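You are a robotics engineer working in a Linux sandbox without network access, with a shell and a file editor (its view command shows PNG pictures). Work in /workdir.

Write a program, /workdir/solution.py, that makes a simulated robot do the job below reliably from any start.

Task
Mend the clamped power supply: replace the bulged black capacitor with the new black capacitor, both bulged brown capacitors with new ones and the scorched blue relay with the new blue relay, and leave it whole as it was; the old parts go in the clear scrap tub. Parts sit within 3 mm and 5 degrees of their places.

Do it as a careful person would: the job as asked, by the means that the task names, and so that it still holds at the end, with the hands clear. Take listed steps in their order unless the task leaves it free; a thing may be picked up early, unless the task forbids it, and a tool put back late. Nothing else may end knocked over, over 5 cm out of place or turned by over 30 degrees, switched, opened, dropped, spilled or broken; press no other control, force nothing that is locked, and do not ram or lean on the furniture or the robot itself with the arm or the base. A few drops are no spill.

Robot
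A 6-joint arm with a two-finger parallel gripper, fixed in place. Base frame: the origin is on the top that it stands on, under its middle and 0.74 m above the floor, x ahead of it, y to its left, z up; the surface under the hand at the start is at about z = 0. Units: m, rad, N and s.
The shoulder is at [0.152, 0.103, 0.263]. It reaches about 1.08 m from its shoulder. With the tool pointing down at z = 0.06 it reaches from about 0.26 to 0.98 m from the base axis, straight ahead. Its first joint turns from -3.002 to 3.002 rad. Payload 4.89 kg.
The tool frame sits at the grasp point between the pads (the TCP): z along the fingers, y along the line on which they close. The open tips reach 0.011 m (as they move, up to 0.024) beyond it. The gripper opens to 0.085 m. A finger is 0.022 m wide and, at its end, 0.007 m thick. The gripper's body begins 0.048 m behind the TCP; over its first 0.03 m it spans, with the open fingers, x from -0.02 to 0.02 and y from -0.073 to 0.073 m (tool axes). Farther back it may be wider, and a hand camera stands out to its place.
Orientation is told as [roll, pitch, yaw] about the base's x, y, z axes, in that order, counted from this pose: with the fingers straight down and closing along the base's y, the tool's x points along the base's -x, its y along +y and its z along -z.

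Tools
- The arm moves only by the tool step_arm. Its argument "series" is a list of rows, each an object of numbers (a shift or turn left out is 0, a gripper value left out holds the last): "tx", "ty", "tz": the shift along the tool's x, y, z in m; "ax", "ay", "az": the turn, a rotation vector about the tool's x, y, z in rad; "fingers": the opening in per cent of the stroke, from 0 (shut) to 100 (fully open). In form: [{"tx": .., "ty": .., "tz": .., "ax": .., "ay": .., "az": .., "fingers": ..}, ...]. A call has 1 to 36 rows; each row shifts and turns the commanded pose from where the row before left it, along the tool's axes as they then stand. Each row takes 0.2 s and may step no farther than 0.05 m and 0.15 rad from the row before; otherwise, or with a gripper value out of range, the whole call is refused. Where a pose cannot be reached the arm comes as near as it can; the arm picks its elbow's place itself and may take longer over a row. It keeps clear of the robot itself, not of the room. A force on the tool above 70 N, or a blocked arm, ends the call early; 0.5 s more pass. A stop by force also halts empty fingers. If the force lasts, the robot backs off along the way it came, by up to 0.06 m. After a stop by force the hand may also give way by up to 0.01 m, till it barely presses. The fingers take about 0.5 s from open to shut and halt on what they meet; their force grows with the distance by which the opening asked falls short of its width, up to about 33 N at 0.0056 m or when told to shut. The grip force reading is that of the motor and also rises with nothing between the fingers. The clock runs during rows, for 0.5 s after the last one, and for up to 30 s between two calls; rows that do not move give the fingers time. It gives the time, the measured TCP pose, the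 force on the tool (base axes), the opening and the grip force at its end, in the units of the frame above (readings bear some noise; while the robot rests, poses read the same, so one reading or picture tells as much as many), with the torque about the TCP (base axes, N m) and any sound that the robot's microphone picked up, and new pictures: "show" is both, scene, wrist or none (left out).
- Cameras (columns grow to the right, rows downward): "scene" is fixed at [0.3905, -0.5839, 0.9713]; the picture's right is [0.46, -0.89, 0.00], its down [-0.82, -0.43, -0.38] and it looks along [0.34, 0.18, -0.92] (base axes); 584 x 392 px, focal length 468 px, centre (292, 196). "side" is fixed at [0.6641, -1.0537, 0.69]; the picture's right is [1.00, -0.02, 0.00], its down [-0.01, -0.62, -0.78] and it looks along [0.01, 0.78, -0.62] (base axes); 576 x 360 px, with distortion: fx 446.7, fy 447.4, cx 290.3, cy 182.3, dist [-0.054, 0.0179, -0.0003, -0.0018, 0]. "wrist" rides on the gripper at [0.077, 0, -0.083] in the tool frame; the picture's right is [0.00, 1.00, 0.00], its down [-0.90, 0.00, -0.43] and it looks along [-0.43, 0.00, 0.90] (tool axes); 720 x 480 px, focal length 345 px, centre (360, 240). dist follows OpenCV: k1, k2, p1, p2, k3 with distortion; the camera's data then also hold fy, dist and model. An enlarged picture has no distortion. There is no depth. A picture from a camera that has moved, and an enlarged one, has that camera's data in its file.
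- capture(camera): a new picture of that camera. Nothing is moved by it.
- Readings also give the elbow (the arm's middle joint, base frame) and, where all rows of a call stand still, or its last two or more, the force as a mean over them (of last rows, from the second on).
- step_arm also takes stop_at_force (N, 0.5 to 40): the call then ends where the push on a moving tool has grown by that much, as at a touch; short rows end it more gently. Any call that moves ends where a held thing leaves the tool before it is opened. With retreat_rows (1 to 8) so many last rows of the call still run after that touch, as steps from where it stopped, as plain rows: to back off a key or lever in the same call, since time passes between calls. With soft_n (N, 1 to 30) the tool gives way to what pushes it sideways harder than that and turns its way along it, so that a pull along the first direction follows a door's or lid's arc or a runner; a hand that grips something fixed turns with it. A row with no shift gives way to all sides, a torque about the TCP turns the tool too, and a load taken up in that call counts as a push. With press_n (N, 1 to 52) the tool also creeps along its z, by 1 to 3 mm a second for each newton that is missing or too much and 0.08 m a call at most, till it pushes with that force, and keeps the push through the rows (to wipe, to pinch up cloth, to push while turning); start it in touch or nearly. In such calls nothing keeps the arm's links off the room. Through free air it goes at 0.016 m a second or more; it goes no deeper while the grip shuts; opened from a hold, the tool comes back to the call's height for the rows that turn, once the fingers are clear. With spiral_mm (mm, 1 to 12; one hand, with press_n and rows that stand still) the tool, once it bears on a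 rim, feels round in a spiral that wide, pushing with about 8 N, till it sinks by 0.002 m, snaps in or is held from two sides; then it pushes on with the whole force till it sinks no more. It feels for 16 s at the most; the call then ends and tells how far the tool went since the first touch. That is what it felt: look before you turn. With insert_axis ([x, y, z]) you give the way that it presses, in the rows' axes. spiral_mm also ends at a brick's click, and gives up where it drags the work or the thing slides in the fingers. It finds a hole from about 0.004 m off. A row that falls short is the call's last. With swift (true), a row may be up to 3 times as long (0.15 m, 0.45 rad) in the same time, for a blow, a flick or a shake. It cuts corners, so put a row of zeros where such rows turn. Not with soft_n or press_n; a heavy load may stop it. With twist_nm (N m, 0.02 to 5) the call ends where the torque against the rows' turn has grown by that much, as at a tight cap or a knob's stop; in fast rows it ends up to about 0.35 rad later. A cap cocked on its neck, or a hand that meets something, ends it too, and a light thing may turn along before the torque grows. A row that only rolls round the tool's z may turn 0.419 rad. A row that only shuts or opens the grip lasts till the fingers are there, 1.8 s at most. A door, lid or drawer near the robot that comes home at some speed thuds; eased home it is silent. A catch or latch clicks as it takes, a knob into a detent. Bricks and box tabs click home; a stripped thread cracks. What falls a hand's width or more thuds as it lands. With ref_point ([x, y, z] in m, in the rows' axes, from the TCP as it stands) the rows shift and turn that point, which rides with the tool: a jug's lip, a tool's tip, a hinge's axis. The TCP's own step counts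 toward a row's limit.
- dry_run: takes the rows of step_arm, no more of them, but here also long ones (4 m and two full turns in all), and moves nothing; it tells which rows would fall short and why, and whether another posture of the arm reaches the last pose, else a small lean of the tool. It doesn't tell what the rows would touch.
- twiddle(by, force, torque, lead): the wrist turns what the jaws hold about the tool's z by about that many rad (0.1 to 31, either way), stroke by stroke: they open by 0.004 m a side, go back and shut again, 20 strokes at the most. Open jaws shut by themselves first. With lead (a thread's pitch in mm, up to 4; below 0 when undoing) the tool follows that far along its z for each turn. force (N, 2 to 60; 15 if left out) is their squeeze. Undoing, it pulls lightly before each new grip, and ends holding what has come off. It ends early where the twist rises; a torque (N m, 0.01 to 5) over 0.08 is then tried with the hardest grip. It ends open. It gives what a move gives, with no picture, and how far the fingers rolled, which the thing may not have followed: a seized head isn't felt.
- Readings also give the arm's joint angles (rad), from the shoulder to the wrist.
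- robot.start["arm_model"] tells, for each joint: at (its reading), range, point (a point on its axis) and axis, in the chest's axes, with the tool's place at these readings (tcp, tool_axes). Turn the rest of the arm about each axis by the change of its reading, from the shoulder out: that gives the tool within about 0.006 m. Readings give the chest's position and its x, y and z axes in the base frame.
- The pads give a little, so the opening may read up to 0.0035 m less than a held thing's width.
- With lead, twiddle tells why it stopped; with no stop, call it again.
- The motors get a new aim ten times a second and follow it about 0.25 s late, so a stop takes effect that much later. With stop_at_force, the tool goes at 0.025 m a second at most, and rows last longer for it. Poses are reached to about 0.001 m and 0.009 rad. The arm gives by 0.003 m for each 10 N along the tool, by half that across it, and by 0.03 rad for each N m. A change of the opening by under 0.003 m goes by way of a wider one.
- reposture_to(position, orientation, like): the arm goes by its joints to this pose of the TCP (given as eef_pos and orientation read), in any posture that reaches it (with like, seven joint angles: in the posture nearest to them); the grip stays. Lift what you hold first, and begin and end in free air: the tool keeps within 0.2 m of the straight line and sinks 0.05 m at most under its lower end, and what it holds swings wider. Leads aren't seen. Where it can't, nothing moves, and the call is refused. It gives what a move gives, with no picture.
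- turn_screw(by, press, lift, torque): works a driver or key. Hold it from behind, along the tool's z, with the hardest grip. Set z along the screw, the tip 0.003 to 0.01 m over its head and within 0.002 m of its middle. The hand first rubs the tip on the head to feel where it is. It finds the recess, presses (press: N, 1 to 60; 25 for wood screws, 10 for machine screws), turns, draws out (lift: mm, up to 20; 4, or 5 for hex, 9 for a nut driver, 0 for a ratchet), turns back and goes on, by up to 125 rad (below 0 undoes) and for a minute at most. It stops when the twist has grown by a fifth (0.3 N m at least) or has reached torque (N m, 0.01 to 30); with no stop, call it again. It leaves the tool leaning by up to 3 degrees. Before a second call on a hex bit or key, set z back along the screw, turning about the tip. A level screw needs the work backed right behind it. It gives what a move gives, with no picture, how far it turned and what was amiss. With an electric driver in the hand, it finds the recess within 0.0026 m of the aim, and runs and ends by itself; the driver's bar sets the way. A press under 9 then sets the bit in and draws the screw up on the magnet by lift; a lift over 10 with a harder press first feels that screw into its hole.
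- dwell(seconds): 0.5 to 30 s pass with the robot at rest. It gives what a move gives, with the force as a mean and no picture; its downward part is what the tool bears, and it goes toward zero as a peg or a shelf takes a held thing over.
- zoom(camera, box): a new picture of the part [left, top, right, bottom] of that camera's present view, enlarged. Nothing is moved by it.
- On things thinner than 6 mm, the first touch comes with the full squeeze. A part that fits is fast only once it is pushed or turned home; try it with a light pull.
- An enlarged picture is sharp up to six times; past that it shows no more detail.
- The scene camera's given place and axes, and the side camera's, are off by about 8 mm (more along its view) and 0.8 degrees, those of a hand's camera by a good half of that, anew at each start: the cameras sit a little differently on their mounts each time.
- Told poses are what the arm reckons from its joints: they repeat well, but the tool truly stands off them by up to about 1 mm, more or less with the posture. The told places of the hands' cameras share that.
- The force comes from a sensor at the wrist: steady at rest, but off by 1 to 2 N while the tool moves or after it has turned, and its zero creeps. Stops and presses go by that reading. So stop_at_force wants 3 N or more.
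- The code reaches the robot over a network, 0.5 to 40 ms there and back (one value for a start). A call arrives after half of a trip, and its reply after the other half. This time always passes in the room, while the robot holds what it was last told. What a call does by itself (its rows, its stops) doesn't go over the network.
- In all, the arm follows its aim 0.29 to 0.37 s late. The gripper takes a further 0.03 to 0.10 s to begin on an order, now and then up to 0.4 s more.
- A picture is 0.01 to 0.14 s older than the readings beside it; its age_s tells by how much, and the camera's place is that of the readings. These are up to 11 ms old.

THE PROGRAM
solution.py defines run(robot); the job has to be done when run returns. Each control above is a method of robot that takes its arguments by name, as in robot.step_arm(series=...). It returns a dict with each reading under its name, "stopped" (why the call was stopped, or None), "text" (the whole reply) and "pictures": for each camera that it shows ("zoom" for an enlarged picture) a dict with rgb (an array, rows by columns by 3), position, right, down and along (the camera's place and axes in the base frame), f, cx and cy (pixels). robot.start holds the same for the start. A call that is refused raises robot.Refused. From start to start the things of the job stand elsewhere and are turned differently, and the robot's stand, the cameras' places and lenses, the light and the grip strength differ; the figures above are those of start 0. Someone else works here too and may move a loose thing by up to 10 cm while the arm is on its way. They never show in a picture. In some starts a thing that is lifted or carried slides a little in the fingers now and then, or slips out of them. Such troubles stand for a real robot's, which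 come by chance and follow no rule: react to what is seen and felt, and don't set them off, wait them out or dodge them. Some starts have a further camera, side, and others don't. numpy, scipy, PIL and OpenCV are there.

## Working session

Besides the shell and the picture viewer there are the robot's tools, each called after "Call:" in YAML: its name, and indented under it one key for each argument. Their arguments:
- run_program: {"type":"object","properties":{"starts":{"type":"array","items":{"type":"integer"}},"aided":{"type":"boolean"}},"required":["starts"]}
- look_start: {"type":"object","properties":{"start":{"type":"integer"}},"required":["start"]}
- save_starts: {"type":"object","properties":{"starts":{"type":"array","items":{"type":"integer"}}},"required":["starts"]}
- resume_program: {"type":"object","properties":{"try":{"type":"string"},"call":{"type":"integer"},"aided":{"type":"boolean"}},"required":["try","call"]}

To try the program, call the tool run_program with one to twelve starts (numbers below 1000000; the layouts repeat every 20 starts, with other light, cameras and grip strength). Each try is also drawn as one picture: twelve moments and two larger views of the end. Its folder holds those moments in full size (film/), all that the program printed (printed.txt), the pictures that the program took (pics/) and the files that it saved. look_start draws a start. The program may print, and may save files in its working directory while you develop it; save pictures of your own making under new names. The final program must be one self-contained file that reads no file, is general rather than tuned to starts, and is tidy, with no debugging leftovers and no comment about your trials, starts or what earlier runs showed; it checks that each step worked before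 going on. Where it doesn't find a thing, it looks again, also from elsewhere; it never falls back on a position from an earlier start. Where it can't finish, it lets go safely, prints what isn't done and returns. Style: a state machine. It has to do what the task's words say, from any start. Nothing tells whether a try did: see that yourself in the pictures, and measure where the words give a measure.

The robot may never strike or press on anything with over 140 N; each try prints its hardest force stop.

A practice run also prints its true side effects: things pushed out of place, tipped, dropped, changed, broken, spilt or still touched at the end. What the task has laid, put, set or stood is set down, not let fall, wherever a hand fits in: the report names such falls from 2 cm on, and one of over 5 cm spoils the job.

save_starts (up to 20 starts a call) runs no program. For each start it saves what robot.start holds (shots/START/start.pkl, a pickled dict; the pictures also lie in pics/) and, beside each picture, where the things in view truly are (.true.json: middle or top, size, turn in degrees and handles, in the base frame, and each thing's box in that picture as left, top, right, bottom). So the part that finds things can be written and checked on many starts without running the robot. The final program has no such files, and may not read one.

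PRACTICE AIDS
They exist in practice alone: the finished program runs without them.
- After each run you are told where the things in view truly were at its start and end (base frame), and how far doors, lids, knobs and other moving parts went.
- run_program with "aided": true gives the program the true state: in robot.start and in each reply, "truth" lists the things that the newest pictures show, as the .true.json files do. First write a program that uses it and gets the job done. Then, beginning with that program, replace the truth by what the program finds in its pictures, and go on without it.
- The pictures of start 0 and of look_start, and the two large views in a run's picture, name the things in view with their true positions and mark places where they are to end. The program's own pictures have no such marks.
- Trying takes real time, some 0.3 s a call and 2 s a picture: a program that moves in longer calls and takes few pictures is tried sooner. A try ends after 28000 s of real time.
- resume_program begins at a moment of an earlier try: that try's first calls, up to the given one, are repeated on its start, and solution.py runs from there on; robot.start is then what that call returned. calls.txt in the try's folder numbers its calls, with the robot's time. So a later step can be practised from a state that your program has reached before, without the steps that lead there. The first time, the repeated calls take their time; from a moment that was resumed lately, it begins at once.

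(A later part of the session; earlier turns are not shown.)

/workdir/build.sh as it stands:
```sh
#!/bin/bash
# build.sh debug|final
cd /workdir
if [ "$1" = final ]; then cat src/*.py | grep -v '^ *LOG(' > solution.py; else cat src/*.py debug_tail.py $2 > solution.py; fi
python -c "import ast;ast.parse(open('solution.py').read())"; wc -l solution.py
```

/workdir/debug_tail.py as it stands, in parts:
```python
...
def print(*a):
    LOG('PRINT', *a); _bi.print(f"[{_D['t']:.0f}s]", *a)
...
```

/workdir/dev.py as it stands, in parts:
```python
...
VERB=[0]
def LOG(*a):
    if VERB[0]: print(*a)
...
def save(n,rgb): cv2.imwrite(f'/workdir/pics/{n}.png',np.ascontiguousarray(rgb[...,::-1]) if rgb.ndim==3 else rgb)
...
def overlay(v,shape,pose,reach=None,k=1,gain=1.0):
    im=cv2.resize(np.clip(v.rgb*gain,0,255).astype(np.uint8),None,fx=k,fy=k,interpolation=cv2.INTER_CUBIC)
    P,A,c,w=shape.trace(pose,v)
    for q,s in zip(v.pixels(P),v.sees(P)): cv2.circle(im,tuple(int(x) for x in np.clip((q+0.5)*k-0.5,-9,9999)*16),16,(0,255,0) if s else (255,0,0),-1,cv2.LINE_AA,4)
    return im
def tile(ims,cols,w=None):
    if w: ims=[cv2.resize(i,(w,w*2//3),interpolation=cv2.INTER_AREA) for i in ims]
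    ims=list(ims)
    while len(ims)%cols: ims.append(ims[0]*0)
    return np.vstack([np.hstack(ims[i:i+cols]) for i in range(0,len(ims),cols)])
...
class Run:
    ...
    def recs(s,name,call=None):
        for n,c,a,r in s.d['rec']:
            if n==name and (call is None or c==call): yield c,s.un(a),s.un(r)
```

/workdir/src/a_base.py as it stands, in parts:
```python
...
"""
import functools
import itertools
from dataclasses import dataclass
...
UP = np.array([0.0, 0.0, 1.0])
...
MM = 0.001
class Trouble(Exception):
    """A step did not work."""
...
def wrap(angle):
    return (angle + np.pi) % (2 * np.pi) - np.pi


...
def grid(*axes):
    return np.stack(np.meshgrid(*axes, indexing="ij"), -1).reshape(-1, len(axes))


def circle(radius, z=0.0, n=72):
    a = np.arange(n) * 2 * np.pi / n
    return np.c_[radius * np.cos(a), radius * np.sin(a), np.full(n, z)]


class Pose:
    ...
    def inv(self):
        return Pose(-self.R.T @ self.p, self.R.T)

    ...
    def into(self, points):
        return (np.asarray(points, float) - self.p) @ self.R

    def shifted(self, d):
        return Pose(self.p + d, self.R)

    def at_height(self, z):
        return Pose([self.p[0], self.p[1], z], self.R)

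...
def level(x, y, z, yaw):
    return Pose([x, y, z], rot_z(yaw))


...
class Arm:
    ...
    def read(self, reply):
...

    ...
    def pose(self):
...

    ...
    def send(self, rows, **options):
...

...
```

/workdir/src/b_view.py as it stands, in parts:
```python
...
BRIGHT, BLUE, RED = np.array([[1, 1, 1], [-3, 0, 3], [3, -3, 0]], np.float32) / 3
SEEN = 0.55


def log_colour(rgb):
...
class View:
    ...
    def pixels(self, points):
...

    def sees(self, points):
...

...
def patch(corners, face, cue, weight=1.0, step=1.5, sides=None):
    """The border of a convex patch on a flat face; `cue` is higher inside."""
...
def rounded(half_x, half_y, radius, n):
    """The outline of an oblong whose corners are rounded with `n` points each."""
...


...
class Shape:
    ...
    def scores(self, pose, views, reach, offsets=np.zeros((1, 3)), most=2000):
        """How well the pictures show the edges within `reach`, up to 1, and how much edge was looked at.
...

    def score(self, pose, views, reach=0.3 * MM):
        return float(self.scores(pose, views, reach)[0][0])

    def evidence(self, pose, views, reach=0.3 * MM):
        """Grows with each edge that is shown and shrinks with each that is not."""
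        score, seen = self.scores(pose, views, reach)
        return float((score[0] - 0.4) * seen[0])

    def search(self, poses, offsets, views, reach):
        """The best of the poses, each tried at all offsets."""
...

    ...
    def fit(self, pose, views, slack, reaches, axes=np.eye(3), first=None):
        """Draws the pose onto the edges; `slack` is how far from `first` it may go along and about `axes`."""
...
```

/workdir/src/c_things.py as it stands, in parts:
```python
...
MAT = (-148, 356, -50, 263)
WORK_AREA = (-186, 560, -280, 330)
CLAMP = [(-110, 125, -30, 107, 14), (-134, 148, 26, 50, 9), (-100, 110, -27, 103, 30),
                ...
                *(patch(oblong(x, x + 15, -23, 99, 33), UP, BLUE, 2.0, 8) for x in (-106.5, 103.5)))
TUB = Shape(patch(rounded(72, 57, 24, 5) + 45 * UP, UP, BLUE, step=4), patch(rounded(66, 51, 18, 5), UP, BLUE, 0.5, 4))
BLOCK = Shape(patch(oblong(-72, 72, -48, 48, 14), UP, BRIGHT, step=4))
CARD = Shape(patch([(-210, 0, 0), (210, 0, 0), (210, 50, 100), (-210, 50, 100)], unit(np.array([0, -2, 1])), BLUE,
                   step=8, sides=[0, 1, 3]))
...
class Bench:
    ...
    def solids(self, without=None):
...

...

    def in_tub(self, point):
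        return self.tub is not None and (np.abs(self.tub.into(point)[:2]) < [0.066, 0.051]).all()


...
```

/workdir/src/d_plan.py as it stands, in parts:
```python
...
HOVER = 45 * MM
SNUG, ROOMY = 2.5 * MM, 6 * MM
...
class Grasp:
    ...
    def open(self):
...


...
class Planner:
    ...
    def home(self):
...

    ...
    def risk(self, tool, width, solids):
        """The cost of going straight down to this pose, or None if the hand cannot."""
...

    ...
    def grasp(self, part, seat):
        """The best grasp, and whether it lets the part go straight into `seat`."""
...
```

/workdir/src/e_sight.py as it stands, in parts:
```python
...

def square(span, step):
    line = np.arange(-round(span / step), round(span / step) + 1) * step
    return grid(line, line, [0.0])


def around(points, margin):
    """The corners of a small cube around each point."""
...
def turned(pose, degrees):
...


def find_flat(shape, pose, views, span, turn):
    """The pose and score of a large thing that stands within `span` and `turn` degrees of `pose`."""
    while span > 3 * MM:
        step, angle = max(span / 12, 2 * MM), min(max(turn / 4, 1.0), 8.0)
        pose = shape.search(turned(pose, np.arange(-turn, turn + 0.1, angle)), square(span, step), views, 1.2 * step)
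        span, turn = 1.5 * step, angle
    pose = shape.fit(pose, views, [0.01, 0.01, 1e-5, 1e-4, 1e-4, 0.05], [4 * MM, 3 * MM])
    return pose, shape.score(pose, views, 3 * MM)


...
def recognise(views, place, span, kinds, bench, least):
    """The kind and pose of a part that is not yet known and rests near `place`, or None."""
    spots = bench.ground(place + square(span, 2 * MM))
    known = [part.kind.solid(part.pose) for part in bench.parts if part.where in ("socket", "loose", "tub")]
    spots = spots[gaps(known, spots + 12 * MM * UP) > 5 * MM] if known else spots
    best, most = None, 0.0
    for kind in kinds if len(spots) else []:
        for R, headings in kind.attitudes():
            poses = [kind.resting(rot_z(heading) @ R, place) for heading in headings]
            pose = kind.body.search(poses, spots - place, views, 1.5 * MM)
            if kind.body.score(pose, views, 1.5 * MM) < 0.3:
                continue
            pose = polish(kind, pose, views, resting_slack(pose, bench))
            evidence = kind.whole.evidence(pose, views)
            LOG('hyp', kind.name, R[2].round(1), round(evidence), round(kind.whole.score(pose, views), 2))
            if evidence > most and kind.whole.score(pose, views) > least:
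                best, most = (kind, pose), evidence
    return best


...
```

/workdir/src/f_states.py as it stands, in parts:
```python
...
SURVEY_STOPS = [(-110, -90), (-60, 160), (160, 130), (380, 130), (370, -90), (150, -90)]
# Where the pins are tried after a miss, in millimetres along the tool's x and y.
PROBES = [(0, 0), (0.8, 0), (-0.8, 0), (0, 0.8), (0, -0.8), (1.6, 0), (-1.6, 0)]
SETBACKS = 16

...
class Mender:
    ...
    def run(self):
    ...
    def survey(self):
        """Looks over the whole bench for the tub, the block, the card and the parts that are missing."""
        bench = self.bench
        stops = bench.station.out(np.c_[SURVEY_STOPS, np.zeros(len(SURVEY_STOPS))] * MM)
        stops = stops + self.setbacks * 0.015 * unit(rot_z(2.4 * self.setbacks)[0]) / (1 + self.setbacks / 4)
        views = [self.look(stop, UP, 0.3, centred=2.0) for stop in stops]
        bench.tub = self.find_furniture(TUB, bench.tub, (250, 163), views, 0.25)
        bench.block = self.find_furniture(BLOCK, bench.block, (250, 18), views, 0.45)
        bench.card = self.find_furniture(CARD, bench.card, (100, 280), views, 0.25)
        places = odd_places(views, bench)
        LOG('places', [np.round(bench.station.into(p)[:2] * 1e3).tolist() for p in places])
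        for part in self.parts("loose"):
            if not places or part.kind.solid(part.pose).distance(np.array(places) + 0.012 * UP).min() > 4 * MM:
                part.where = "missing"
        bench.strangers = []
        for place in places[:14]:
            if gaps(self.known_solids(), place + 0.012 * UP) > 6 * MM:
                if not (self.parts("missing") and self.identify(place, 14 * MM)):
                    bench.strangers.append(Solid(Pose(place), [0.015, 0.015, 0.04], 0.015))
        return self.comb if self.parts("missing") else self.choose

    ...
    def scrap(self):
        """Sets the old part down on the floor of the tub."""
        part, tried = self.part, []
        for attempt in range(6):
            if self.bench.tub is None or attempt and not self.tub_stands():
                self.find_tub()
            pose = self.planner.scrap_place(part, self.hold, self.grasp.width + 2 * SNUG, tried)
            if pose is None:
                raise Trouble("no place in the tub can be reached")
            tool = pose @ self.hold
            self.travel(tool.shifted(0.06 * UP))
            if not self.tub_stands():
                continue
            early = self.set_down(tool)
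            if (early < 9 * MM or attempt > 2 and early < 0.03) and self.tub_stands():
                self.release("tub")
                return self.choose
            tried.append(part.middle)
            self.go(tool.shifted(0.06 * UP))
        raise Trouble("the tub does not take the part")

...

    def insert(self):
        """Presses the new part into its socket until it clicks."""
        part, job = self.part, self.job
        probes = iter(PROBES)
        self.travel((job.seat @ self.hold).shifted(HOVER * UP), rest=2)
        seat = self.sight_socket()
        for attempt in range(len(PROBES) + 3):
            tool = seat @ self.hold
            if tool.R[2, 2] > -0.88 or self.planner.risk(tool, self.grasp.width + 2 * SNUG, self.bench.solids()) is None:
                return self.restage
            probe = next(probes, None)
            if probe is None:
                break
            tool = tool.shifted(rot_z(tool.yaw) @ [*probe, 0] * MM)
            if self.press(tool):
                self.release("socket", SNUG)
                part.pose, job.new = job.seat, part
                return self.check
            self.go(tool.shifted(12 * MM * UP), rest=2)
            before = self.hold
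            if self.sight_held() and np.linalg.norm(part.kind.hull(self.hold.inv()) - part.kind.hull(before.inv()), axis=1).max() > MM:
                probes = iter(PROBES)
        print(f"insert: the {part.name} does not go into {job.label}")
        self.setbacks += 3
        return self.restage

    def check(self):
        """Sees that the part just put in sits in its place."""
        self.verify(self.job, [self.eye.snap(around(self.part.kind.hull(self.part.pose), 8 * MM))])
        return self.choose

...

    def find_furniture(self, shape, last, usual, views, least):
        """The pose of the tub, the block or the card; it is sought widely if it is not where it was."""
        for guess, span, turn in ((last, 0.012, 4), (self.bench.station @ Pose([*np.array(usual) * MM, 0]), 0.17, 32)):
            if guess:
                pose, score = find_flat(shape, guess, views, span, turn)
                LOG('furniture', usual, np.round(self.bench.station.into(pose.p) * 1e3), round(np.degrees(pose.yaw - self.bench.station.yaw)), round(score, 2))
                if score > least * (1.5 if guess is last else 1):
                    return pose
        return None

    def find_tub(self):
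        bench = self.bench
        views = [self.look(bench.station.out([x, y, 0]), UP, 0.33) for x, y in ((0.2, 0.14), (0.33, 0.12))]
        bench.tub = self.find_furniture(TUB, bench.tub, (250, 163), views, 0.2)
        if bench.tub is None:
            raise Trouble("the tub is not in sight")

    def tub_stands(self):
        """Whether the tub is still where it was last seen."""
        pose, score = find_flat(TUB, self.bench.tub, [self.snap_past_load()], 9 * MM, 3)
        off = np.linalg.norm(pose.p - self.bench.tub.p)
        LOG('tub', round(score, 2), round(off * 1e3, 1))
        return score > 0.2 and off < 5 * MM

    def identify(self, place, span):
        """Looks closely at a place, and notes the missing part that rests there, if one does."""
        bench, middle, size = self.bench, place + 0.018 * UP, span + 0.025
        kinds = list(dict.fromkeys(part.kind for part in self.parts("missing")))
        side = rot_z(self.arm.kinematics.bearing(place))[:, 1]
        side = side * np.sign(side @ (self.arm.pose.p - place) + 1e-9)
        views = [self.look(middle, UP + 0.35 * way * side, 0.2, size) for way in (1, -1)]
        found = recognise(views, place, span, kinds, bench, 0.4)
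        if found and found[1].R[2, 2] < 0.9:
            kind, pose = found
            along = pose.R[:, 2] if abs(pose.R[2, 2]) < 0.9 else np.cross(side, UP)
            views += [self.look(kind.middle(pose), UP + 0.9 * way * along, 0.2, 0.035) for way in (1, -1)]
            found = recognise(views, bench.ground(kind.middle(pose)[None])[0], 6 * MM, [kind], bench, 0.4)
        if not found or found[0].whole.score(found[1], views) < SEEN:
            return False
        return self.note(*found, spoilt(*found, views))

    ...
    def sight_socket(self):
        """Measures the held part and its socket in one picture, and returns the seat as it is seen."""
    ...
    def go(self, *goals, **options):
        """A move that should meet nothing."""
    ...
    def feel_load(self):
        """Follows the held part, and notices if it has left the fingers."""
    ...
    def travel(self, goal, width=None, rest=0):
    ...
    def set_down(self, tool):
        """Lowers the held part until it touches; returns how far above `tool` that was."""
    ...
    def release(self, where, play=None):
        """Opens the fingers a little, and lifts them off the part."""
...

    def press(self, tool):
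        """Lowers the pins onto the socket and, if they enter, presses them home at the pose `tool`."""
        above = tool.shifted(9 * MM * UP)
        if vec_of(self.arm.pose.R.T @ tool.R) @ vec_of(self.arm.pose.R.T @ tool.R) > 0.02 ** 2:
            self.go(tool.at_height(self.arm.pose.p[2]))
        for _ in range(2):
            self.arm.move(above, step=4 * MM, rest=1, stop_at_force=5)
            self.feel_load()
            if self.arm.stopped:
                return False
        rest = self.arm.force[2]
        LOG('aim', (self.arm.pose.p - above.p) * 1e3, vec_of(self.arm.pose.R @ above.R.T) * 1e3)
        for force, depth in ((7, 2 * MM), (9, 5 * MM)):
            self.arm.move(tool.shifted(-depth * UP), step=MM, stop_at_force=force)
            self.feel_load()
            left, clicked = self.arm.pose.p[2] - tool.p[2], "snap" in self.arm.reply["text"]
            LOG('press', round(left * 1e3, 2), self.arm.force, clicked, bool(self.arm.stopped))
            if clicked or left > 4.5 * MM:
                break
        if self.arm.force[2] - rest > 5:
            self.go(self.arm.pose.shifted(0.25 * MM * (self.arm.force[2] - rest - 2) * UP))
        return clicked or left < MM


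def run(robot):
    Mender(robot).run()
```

View /workdir/pics/a.png

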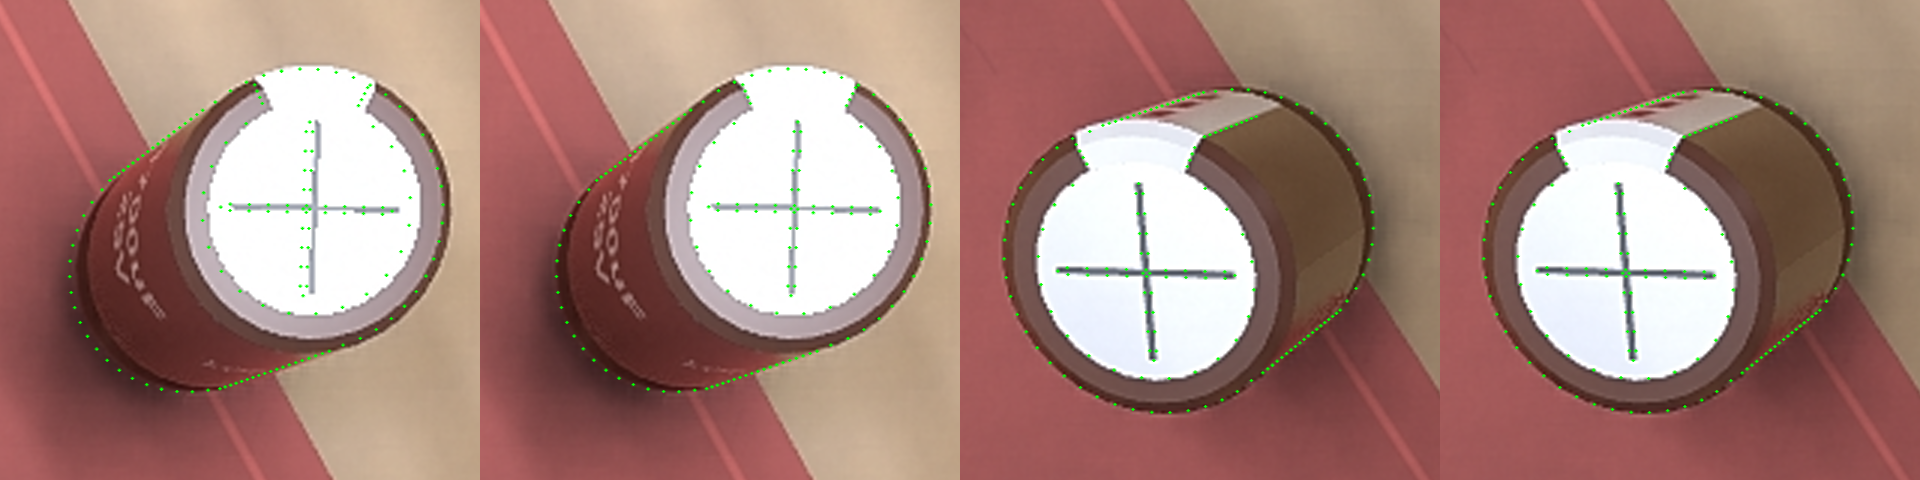

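```bash
cd /workdir && cat > t13.py <<'E'
from dev import *
R=Run('008'); VERB[0]=1
T=level(0.849,-0.346,0,np.radians(-45))
ims=[]
for c,a,r in R.recs('find_flat'):
    if a[0] is TUB:
        print(c,len(a[2]),T.into(r[0].p)*1e3,np.degrees(wrap(r[0].yaw-T.yaw)),r[1],TUB.score(T,a[2],3*MM),[round(TUB.score(T,[v],3*MM),2) for v in a[2]])
        for v in a[2]:
            if v.sees(T.p) or len(a[2])==1:
                c=v.pixels(T.p+0.02*UP); s=0.11*345/np.linalg.norm(T.p-v.pose.p)
                im=overlay(v,TUB,T,k=2)
                M=np.array([[240/s/2,0,240-240/s*c[0]],[0,240/s/2,240-240/s*c[1]]])
                ims.append(cv2.warpAffine(im,M,(480,480)))
save('a',tile(ims[:8],4))
E
python t13.py
```

```text
30 6 [ 0.4388 -1.493   0.1162] 5.580455219352884 0.3460544325312306 0.4511774662452606 [0.0, 0.0, 0.75, 0.76, 0.08, 0.28]
105 1 [0.5451 1.5189 0.1162] 2.2624025241831904 0.6371301332402853 0.7021430421999052 [0.7]
108 1 [1.088  2.2585 0.1162] 2.657486647324855 0.29281785085903145 0.32592314781401305 [0.33]
133 1 [2.0182 0.1119 0.1162] 0.5969305179761654 0.735487411846549 0.7247217695535497 [0.72]
136 1 [1.4096 0.2215 0.1162] 1.084467637405766 0.5323710037149673 0.5105201940140321 [0.51]
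223 1 [ 0.6701 -0.2081  0.1163] 0.5310354364031583 0.6885261590181255 0.6887186539354228 [0.69]
226 1 [ 0.4907 -0.0077  0.1162] 0.564343696285772 0.6423438743473141 0.6357588532640494 [0.64]
261 1 [0.172  0.098  0.1162] 0.4268492964590513 0.7142841238559361 0.7128887973481863 [0.71]
264 1 [-0.2326  0.3355  0.1162] 1.1061538415612442 0.69638051099684 0.6625031244694263 [0.66]
```

View /workdir/pics/a.png

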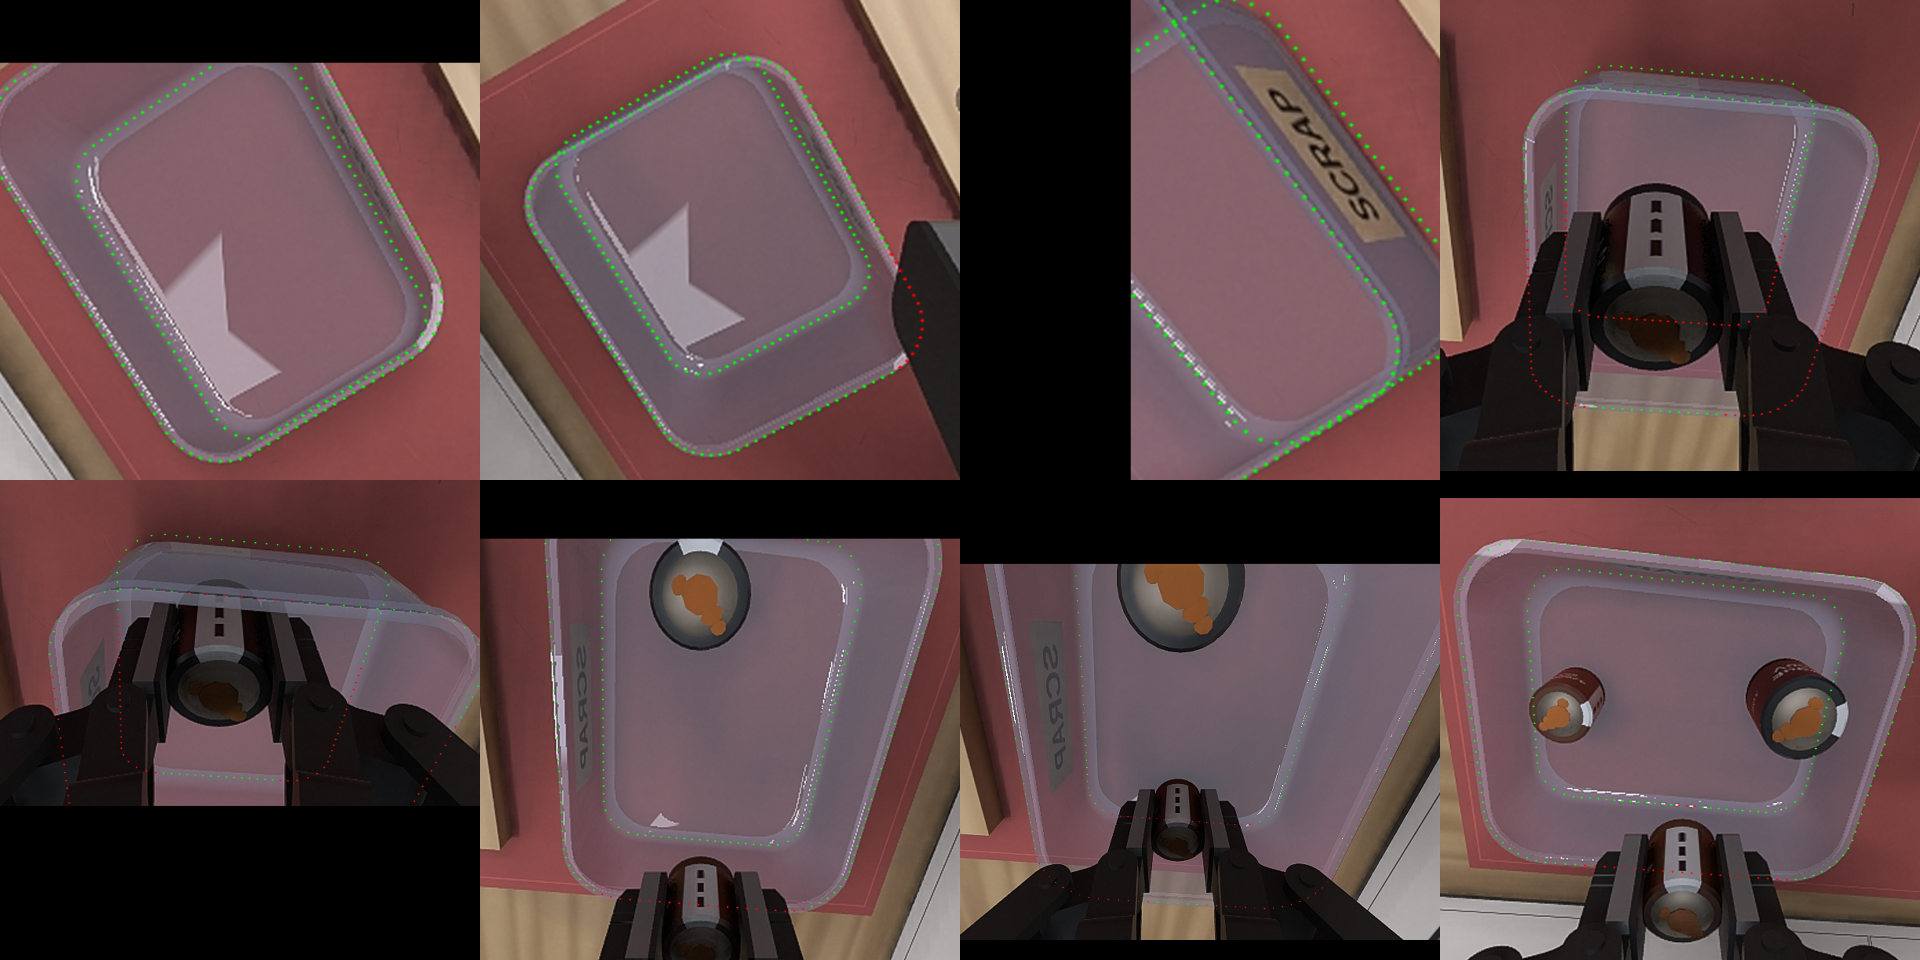

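```bash
cd /workdir && python - <<'E'
import re
def sub(f,a,b):
    s=open(f).read(); assert s.count(a)==1,(f,a,s.count(a)); open(f,'w').write(s.replace(a,b))
B,C,D,Ee,F=['src/'+x for x in('b_view.py','c_things.py','d_plan.py','e_sight.py','f_states.py')]
sub(B,'''    def score(self, pose, views, reach=0.3 * MM):
        return float(self.scores(pose, views, reach)[0][0])

    def evidence(self, pose, views, reach=0.3 * MM):
        """Grows with each edge that is shown and shrinks with each that is not."""
        score, seen = self.scores(pose, views, reach)
        return float((score[0] - 0.4) * seen[0])
''','''    def score(self, pose, views, reach=0.3 * MM, give=0.0):
        """The score of one pose, where each picture may be off by `give`."""
        return float(self.scores(pose, [self.aligned(pose, view, reach, give) for view in views], reach)[0][0])

    def evidence(self, pose, views, reach=0.3 * MM, give=0.0):
        """Grows with each edge that is shown and shrinks with each that is not."""
        score, seen = self.scores(pose, [self.aligned(pose, view, reach, give) for view in views], reach)
        return float((score[0] - 0.4) * seen[0])

    def aligned(self, pose, view, reach, give):
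        """The view with its camera shifted sideways by up to `give`, so that it fits the pose best."""
        if not give:
            return view
        offsets = square(give, give / 3) @ view.pose.R.T
        view = copy.copy(view)
        view.pose = view.pose.shifted(-offsets[self.scores(pose, [view], reach, offsets)[0].argmax()])
        return view
''')
sub('src/a_base.py','import functools\n','import copy\nimport functools\n')
sub(Ee,'''def square(span, step):
    line = np.arange(-round(span / step), round(span / step) + 1) * step
    return grid(line, line, [0.0])


''','')
sub('src/a_base.py','''def circle(radius''','''def square(span, step):
    line = np.arange(-round(span / step), round(span / step) + 1) * step
    return grid(line, line, [0.0])


def circle(radius''')
sub(B,'SEEN = 0.55\n','SEEN = 0.55\nGIVE = 0.75 * MM\n')
sub(Ee,'''            evidence = kind.whole.evidence(pose, views)
            LOG('hyp', kind.name, R[2].round(1), round(evidence), round(kind.whole.score(pose, views), 2))
            if evidence > most and kind.whole.score(pose, views) > least:
''','''            evidence = kind.whole.evidence(pose, views, give=GIVE)
            LOG('hyp', kind.name, R[2].round(1), round(evidence), round(kind.whole.score(pose, views, give=GIVE), 2))
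            if evidence > most and kind.whole.score(pose, views, give=GIVE) > least:
''')
sub(F,'found[0].whole.score(found[1], views) < SEEN','found[0].whole.score(found[1], views, give=GIVE) < SEEN')
sub(Ee,'''    while span > 3 * MM:
        step, angle = max(span / 12, 2 * MM), min(max(turn / 4, 1.0), 8.0)
        pose = shape.search(turned(pose, np.arange(-turn, turn + 0.1, angle)), square(span, step), views, 1.2 * step)
        span, turn = 1.5 * step, angle
    pose = shape.fit(pose, views, [0.01, 0.01, 1e-5, 1e-4, 1e-4, 0.05], [4 * MM, 3 * MM])
    return pose, shape.score(pose, views, 3 * MM)
''','''    while span > 5 * MM or turn > 2:
        step, angle = max(span / 12, 2 * MM), np.clip(turn / 4, 1, 8)
        pose = shape.search(turned(pose, np.arange(-turn, turn + 0.1, angle)), square(span, step), views, 1.2 * step)
        span, turn = 2.4 * step, 2 * angle
    pose = shape.fit(pose, views, [0.01, 0.01, 1e-5, 1e-4, 1e-4, 0.05], [4 * MM, 3 * MM])
    return pose, max(shape.score(pose, [view], 3 * MM) for view in views)
''')
sub(C,'patch(rounded(66, 51, 18, 5), UP, BLUE, 0.5, 4)','patch(rounded(64, 49, 16, 5), UP, BLUE, 0.5, 4)')
s=open(F).read()
a=s.index('    def insert(self):'); b=s.index('    def check(self):')
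s=s[:a]+'''    def insert(self):
        """Feels the new part's pins into its socket and presses it home."""
        part, job = self.part, self.job
        for _ in range(3):
            self.travel((job.seat @ self.hold).shifted(HOVER * UP), rest=2)
            tool = self.sight_socket() @ self.hold
            if tool.R[2, 2] > -0.88 or self.planner.risk(tool, self.grasp.width + 2 * SNUG, self.bench.solids()) is None:
                return self.restage
            if self.press(tool):
                part.pose, job.new = job.seat, part
                self.release("socket", SNUG)
                return self.check
            self.go(self.arm.pose.shifted(HOVER * UP), step=0.012)
        raise Trouble(f"the {part.name} does not go into {job.label}")

'''+s[b:]
a=s.index('    def press(self, tool):'); b=s.index('def run(robot):')
s=s[:a]+'''    def press(self, tool):
        """Feels for the holes and presses the part home at the pose `tool`; returns whether it went in."""
        self.go(tool.at_height(self.arm.pose.p[2]))
        if self.set_down(tool.shifted(4 * MM * UP)) > 6 * MM:
            return False
        heard = self.arm.reply["text"]
        self.arm.send([{"tz": 0.0}] * 2, press_n=15, spiral_mm=3.5, insert_axis=(-self.arm.pose.R[2]).tolist())
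        self.feel_load()
        LOG('press', (self.arm.pose.p - tool.p) * 1e3, self.arm.force, self.arm.stopped)
        if "snap" in heard + self.arm.reply["text"]:
            return True
        return self.arm.pose.p[2] - tool.p[2] < 1.5 * MM


'''+s[b:]
s=s.replace('''# Where the pins are tried after a miss, in millimetres along the tool's x and y.
PROBES = [(0, 0), (0.8, 0), (-0.8, 0), (0, 0.8), (0, -0.8), (1.6, 0), (-1.6, 0)]
''','')
open(F,'w').write(s)
E
cat > t13.py <<'E'
from dev import *
R=Run('008'); VERB[0]=0
T=level(0.849,-0.346,0,np.radians(-45))
for c,a,r in R.recs('find_flat'):
    t=time.time(); p,s=find_flat(*a)
    print(c,[k for k in('TUB','BLOCK','CARD','STATION') if globals()[k] is a[0]],len(a[2]),T.into(p.p)*1e3,np.degrees(wrap(p.yaw-T.yaw)).round(1),round(s,2),round(r[1],2),round(time.time()-t,1))
VERB[0]=1
for c,a,r in R.recs('recognise'):
    t=time.time(); recognise(*a); print(c,round(time.time()-t,1))
E
python t13.py
```

```text
2 ['STATION'] 1 [-250.0458 -165.9674    0.    ] -0.1 0.83 0.18 0.1
2 ['STATION'] 1 [ 40.0871 -70.8352   0.    ] 89.8 0.15 0.15 0.1
2 ['STATION'] 1 [37.3503 46.8434  0.    ] 179.6 0.3 0.09 0.1
2 ['STATION'] 1 [-42.8008  44.5254   0.    ] 179.7 0.39 0.39 0.1
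2 ['STATION'] 1 [-391.1437  118.5679   -0.    ] -145.6 0.11 0.11 0.1
2 ['STATION'] 1 [-349.1647  -48.9737    0.    ] -90.3 0.22 0.22 0.1
2 ['STATION'] 1 [-545.1284   28.3778   -0.    ] -36.6 0.07 0.07 0.1
2 ['STATION'] 1 [-250.046  -166.0005    0.    ] -0.0 0.83 0.83 0.1
4 ['STATION'] 1 [-250.0806 -164.5886    0.0001] 0.2 0.81 0.81 0.1
30 ['TUB'] 6 [0.1037 0.3587 0.1162] 0.0 0.74 0.35 0.8
30 ['BLOCK'] 6 [   0.3598 -144.8786    0.1159] 0.0 0.99 0.96 0.6
30 ['CARD'] 6 [-51.919  119.0489   0.1164] 0.4 0.88 0.47 0.7
105 ['TUB'] 1 [-0.4192  0.8728  0.1162] 1.5 0.71 0.64 0.0
108 ['TUB'] 1 [-0.3818  1.267   0.1162] 2.3 0.31 0.29 0.0
133 ['TUB'] 1 [2.0248 0.1022 0.1162] 0.6 0.66 0.74 0.0
136 ['TUB'] 1 [1.417  0.2103 0.1162] 1.1 0.48 0.53 0.0
223 ['TUB'] 1 [ 0.6675 -0.2219  0.1163] 0.5 0.67 0.69 0.0
226 ['TUB'] 1 [0.4761 0.0236 0.1162] 0.6 0.66 0.64 0.0
261 ['TUB'] 1 [0.1745 0.0769 0.1162] 0.4 0.71 0.71 0.0
264 ['TUB'] 1 [-0.1776  0.2618  0.1162] 1.1 0.64 0.7 0.0
hyp brown capacitor [0. 0. 1.] -68 0.12
hyp blue relay [0. 0. 1.] 225 0.89
hyp blue relay [-1.  0.  0.] 39 0.53
hyp blue relay [-0.  1.  0.] -44 0.2
hyp blue relay [1. 0. 0.] -14 0.35
hyp blue relay [ 0. -1.  0.] -44 0.2
hyp blue relay [-0.  0. -1.] 31 0.55
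34 1.1
hyp black capacitor [0. 0. 1.] 182 0.9
hyp black capacitor [-1.  0.  0.] -36 0.11
hyp black capacitor [-0.  0. -1.] -13 0.3
hyp brown capacitor [0. 0. 1.] -61 0.16
hyp brown capacitor [-1.  0.  0.] -43 0.16
38 0.7
hyp brown capacitor [0. 0. 1.] 102 0.81
hyp brown capacitor [-1.  0.  0.] -23 0.21
hyp brown capacitor [-0.  0. -1.] -16 0.22
42 0.4
hyp brown capacitor [0. 0. 1.] 127 0.87
hyp brown capacitor [-1.  0.  0.] -25 0.16
hyp brown capacitor [-0.  0. -1.] -14 0.24
46 0.3
51 0.2
55 0.2
59 0.2
63 0.2
67 0.2
hyp brown capacitor [-1.  0.  0.] -11 0.31
71 0.5
hyp brown capacitor [-1.  0.  0.] 3 0.42
75 0.5
79 0.1
hyp brown capacitor [-1.  0.  0.] -9 0.33
83 0.5
hyp brown capacitor [-1.  0.  0.] -9 0.32
87 0.5
hyp brown capacitor [-1.  0.  0.] 3 0.43
91 0.5
95 0.5
hyp brown capacitor [0. 0. 1.] 96 0.8
hyp brown capacitor [-1.  0.  0.] -26 0.19
hyp brown capacitor [-0.  0. -1.] -6 0.34
99 0.7
```

```bash
cd /workdir && python - <<'E'
def sub(f,a,b):
    s=open(f).read(); assert s.count(a)==1,(f,a,s.count(a)); open(f,'w').write(s.replace(a,b))
B,C,D,Ee,F=['src/'+x for x in('b_view.py','c_things.py','d_plan.py','e_sight.py','f_states.py')]
sub(C,'WORK_AREA = (-186, 560','WORK_AREA = (-176, 560')
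sub(C,'''    def in_tub(self, point):''','''    def place_tub(self, pose):
        """Notes where the tub stands; what is in it has gone along."""
        for part in self.parts:
            if part.where == "tub" and self.tub and pose:
                part.pose = pose @ self.tub.inv() @ part.pose
        self.tub = pose

    def in_tub(self, point):''')
sub(F,'''        bench.tub = self.find_furniture(TUB, bench.tub, (250, 163), views, 0.25)
        bench.block = self.find_furniture(BLOCK, bench.block, (250, 18), views, 0.45)
        bench.card = self.find_furniture(CARD, bench.card, (100, 280), views, 0.25)
''','''        bench.place_tub(self.find_furniture(TUB, bench.tub, (250, 163), views))
        bench.block = self.find_furniture(BLOCK, bench.block, (250, 18), views)
        bench.card = self.find_furniture(CARD, bench.card, (100, 280), views)
''')
sub(F,'''    def find_furniture(self, shape, last, usual, views, least):''','''    def find_furniture(self, shape, last, usual, views):''')
sub(F,'''                if score > least * (1.5 if guess is last else 1):''','''                if score > (0.58 if guess is last else 0.38):''')
sub(F,'''        bench.tub = self.find_furniture(TUB, bench.tub, (250, 163), views, 0.2)
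''','''        bench.place_tub(self.find_furniture(TUB, bench.tub, (250, 163), views))
''')
sub(F,'''        return score > 0.2 and off < 5 * MM''','''        return score > 0.4 and off < 5 * MM''')
sub(F,'''            if self.bench.tub is None or attempt and not self.tub_stands():
                self.find_tub()
''','''            if self.bench.tub is None:
                self.find_tub()
''')
sub(F,'''            self.travel(tool.shifted(0.06 * UP))
            if not self.tub_stands():
                continue
            early = self.set_down(tool)
            if (early < 9 * MM or attempt > 2 and early < 0.03) and self.tub_stands():
                self.release("tub")
                return self.choose
''','''            self.travel(tool.shifted(0.06 * UP), rest=2)
            if attempt < 2 and not self.tub_stands():
                self.find_tub()
                continue
            early = self.set_down(tool)
            if early < (9 * MM if attempt < 3 else 0.03):
                self.release("tub")
                if not self.tub_stands():
                    part.where = "missing"
                return self.choose
''')
E
./build.sh debug
cat > lg.sh <<'E'
#!/bin/bash
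# lg.sh NNN [pattern to keep]
f=$(ls -d /workdir/runs/$1*)/log.txt
if [ -n "$2" ]; then grep -E "$2" $f | cut -c1-${3:-190}; else grep -vE ' hyp |inhand|spoilt|STATE c(hoose|heck)|follow |heard|furniture|sighted|lifted' $f | cut -c1-170; fi
E
chmod +x lg.sh
```

```text
1707 solution.py
```

Call:
run_program:
  starts: [3,39]
  aided: true

```text
start 3: the program ran to its end; ended at 450 s after 303 calls; force stops 0; side effects: none; picture: runs/010_start3/film.png
truly, at the start (base frame, m): new black capacitor middle [0.388, -0.204, 0.015], turned -80.0 degrees; new brown capacitor middle [0.793, -0.358, 0.018], turned 141.0 degrees; new brown capacitor middle [0.483, -0.376, 0.018], turned 82.0 degrees; new blue relay middle [0.422, -0.279, 0.015], turned -101.0 degrees; bulged black capacitor middle [0.419, -0.133, 0.045], turned -45.0 degrees; bulged brown capacitor middle [0.487, -0.209, 0.042], turned -45.0 degrees; bulged brown capacitor middle [0.51, -0.232, 0.042], turned -45.0 degrees; scorched blue relay middle [0.45, -0.179, 0.04], turned -45.0 degrees; tub top [0.743, -0.24, 0.004], turned -45.0 degrees; new parts block middle [0.64, -0.343, 0.007], turned -45.0 degrees
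truly, at the end (base frame, m): new black capacitor middle [0.388, -0.204, 0.015], turned -80.0 degrees; new brown capacitor middle [0.793, -0.358, 0.018], turned 141.0 degrees; new brown capacitor middle [0.483, -0.376, 0.018], turned 82.0 degrees; new blue relay middle [0.422, -0.279, 0.015], turned -101.0 degrees; bulged black capacitor middle [0.419, -0.133, 0.045], turned -45.0 degrees; bulged brown capacitor middle [0.487, -0.209, 0.042], turned -45.0 degrees; bulged brown capacitor middle [0.51, -0.232, 0.042], turned -45.0 degrees; scorched blue relay middle [0.45, -0.179, 0.04], turned -45.0 degrees; tub top [0.743, -0.24, 0.004], turned -45.0 degrees; new parts block middle [0.64, -0.343, 0.007], turned -45.0 degrees; white spacer middle [0.271, -0.017, 0.02], turned -45.0 degrees; wing nut middle [0.298, 0.02, 0.023], turned -45.0 degrees; white spacer middle [0.244, 0.011, 0.02], turned -45.0 degrees; black knob middle [0.33, 0.052, 0.022], turned -45.0 degrees; clear scrap tub middle [0.743, -0.24, 0.023], turned -45.0 degrees; brass thumb nut middle [0.262, 0.057, 0.021], turned -45.0 degrees
[55s] survey: the camera cannot get there
[78s] survey: the camera cannot get there
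[108s] survey: the camera cannot get there
[131s] survey: the camera cannot get there
[154s] survey: the camera cannot get there
[178s] survey: the camera cannot get there
[207s] survey: the camera cannot get there
[230s] survey: the camera cannot get there
[253s] survey: the camera cannot get there
[279s] survey: the camera cannot get there
[305s] survey: the camera cannot get there
[328s] survey: the camera cannot get there
[351s] survey: the camera cannot get there
[374s] survey: the camera cannot get there
[396s] survey: the camera cannot get there
[423s] survey: the camera cannot get there
[446s] survey: the camera cannot get there
[450s] Not done: the old black capacitor of C1 is not in the tub; C1 has no new black capacitor; the old brown capacitor of C7 is not in the tub; C7 has no new brown capacitor; the old brown capacitor of C8 is not in the tub; C8 has no new brown capacitor; the old blue relay of RL1 is not in the tub; RL1 has no new blue relay.
robot s 449.9 calls 303 pics 151 cpu 44 real 482

start 39: the program ran to its end; ended at 483 s after 276 calls; force stops 0; side effects: none; picture: runs/010_start39/film.png
truly, at the start (base frame, m): new black capacitor middle [0.67, -0.51, 0.021], turned -10.0 degrees; new brown capacitor middle [0.558, -0.35, 0.018], turned 46.0 degrees; new brown capacitor middle [0.489, -0.37, 0.018], turned 87.0 degrees; new blue relay middle [0.631, -0.474, 0.015], turned 122.0 degrees; bulged black capacitor middle [0.454, -0.168, 0.045], turned -45.0 degrees; bulged brown capacitor middle [0.522, -0.245, 0.042], turned -45.0 degrees; bulged brown capacitor middle [0.545, -0.268, 0.042], turned -45.0 degrees; scorched blue relay middle [0.486, -0.214, 0.04], turned -45.0 degrees; tub top [0.778, -0.276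, 0.004], turned -45.0 degrees; new parts block middle [0.675, -0.378, 0.007], turned -45.0 degrees; clear scrap tub middle [0.778, -0.276, 0.023], turned -45.0 degrees; leaflet middle [0.763, 0.002, 0.133], turned -41.0 degrees
truly, at the end (base frame, m): new black capacitor middle [0.454, -0.168, 0.045], turned -45.0 degrees; new brown capacitor middle [0.522, -0.245, 0.042], turned -45.0 degrees; new brown capacitor middle [0.545, -0.268, 0.042], turned -45.0 degrees; new blue relay middle [0.486, -0.214, 0.04], turned -45.0 degrees; bulged black capacitor middle [0.743, -0.252, 0.025], turned -45.0 degrees; bulged brown capacitor middle [0.803, -0.31, 0.022], turned -60.0 degrees; bulged brown capacitor middle [0.798, -0.256, 0.022], turned 45.0 degrees; scorched blue relay middle [0.769, -0.286, 0.019], turned -45.0 degrees; tub top [0.778, -0.276, 0.004], turned -45.0 degrees; new parts block middle [0.675, -0.378, 0.007], turned -45.0 degrees; black knob middle [0.366, 0.016, 0.022], turned -45.0 degrees; clear scrap tub middle [0.778, -0.276, 0.023], turned -45.0 degrees; black knob middle [0.329, 0.053, 0.022], turned -45.0 degrees; black heat sink middle [0.429, 0.08, 0.026], turned -45.0 degrees; small parts block middle [0.329, 0.053, 0.01], turned -45.0 degrees; leaflet middle [0.763, 0.002, 0.133], turned -41.0 degrees
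[248s] take: the new blue relay is no longer there
[290s] take: the new blue relay is no longer there
[332s] take: the new blue relay is no longer there
[383s] take: the new blue relay is no longer there
[484s] The power supply is mended.
robot s 483.5 calls 276 pics 99 cpu 35 real 512
```

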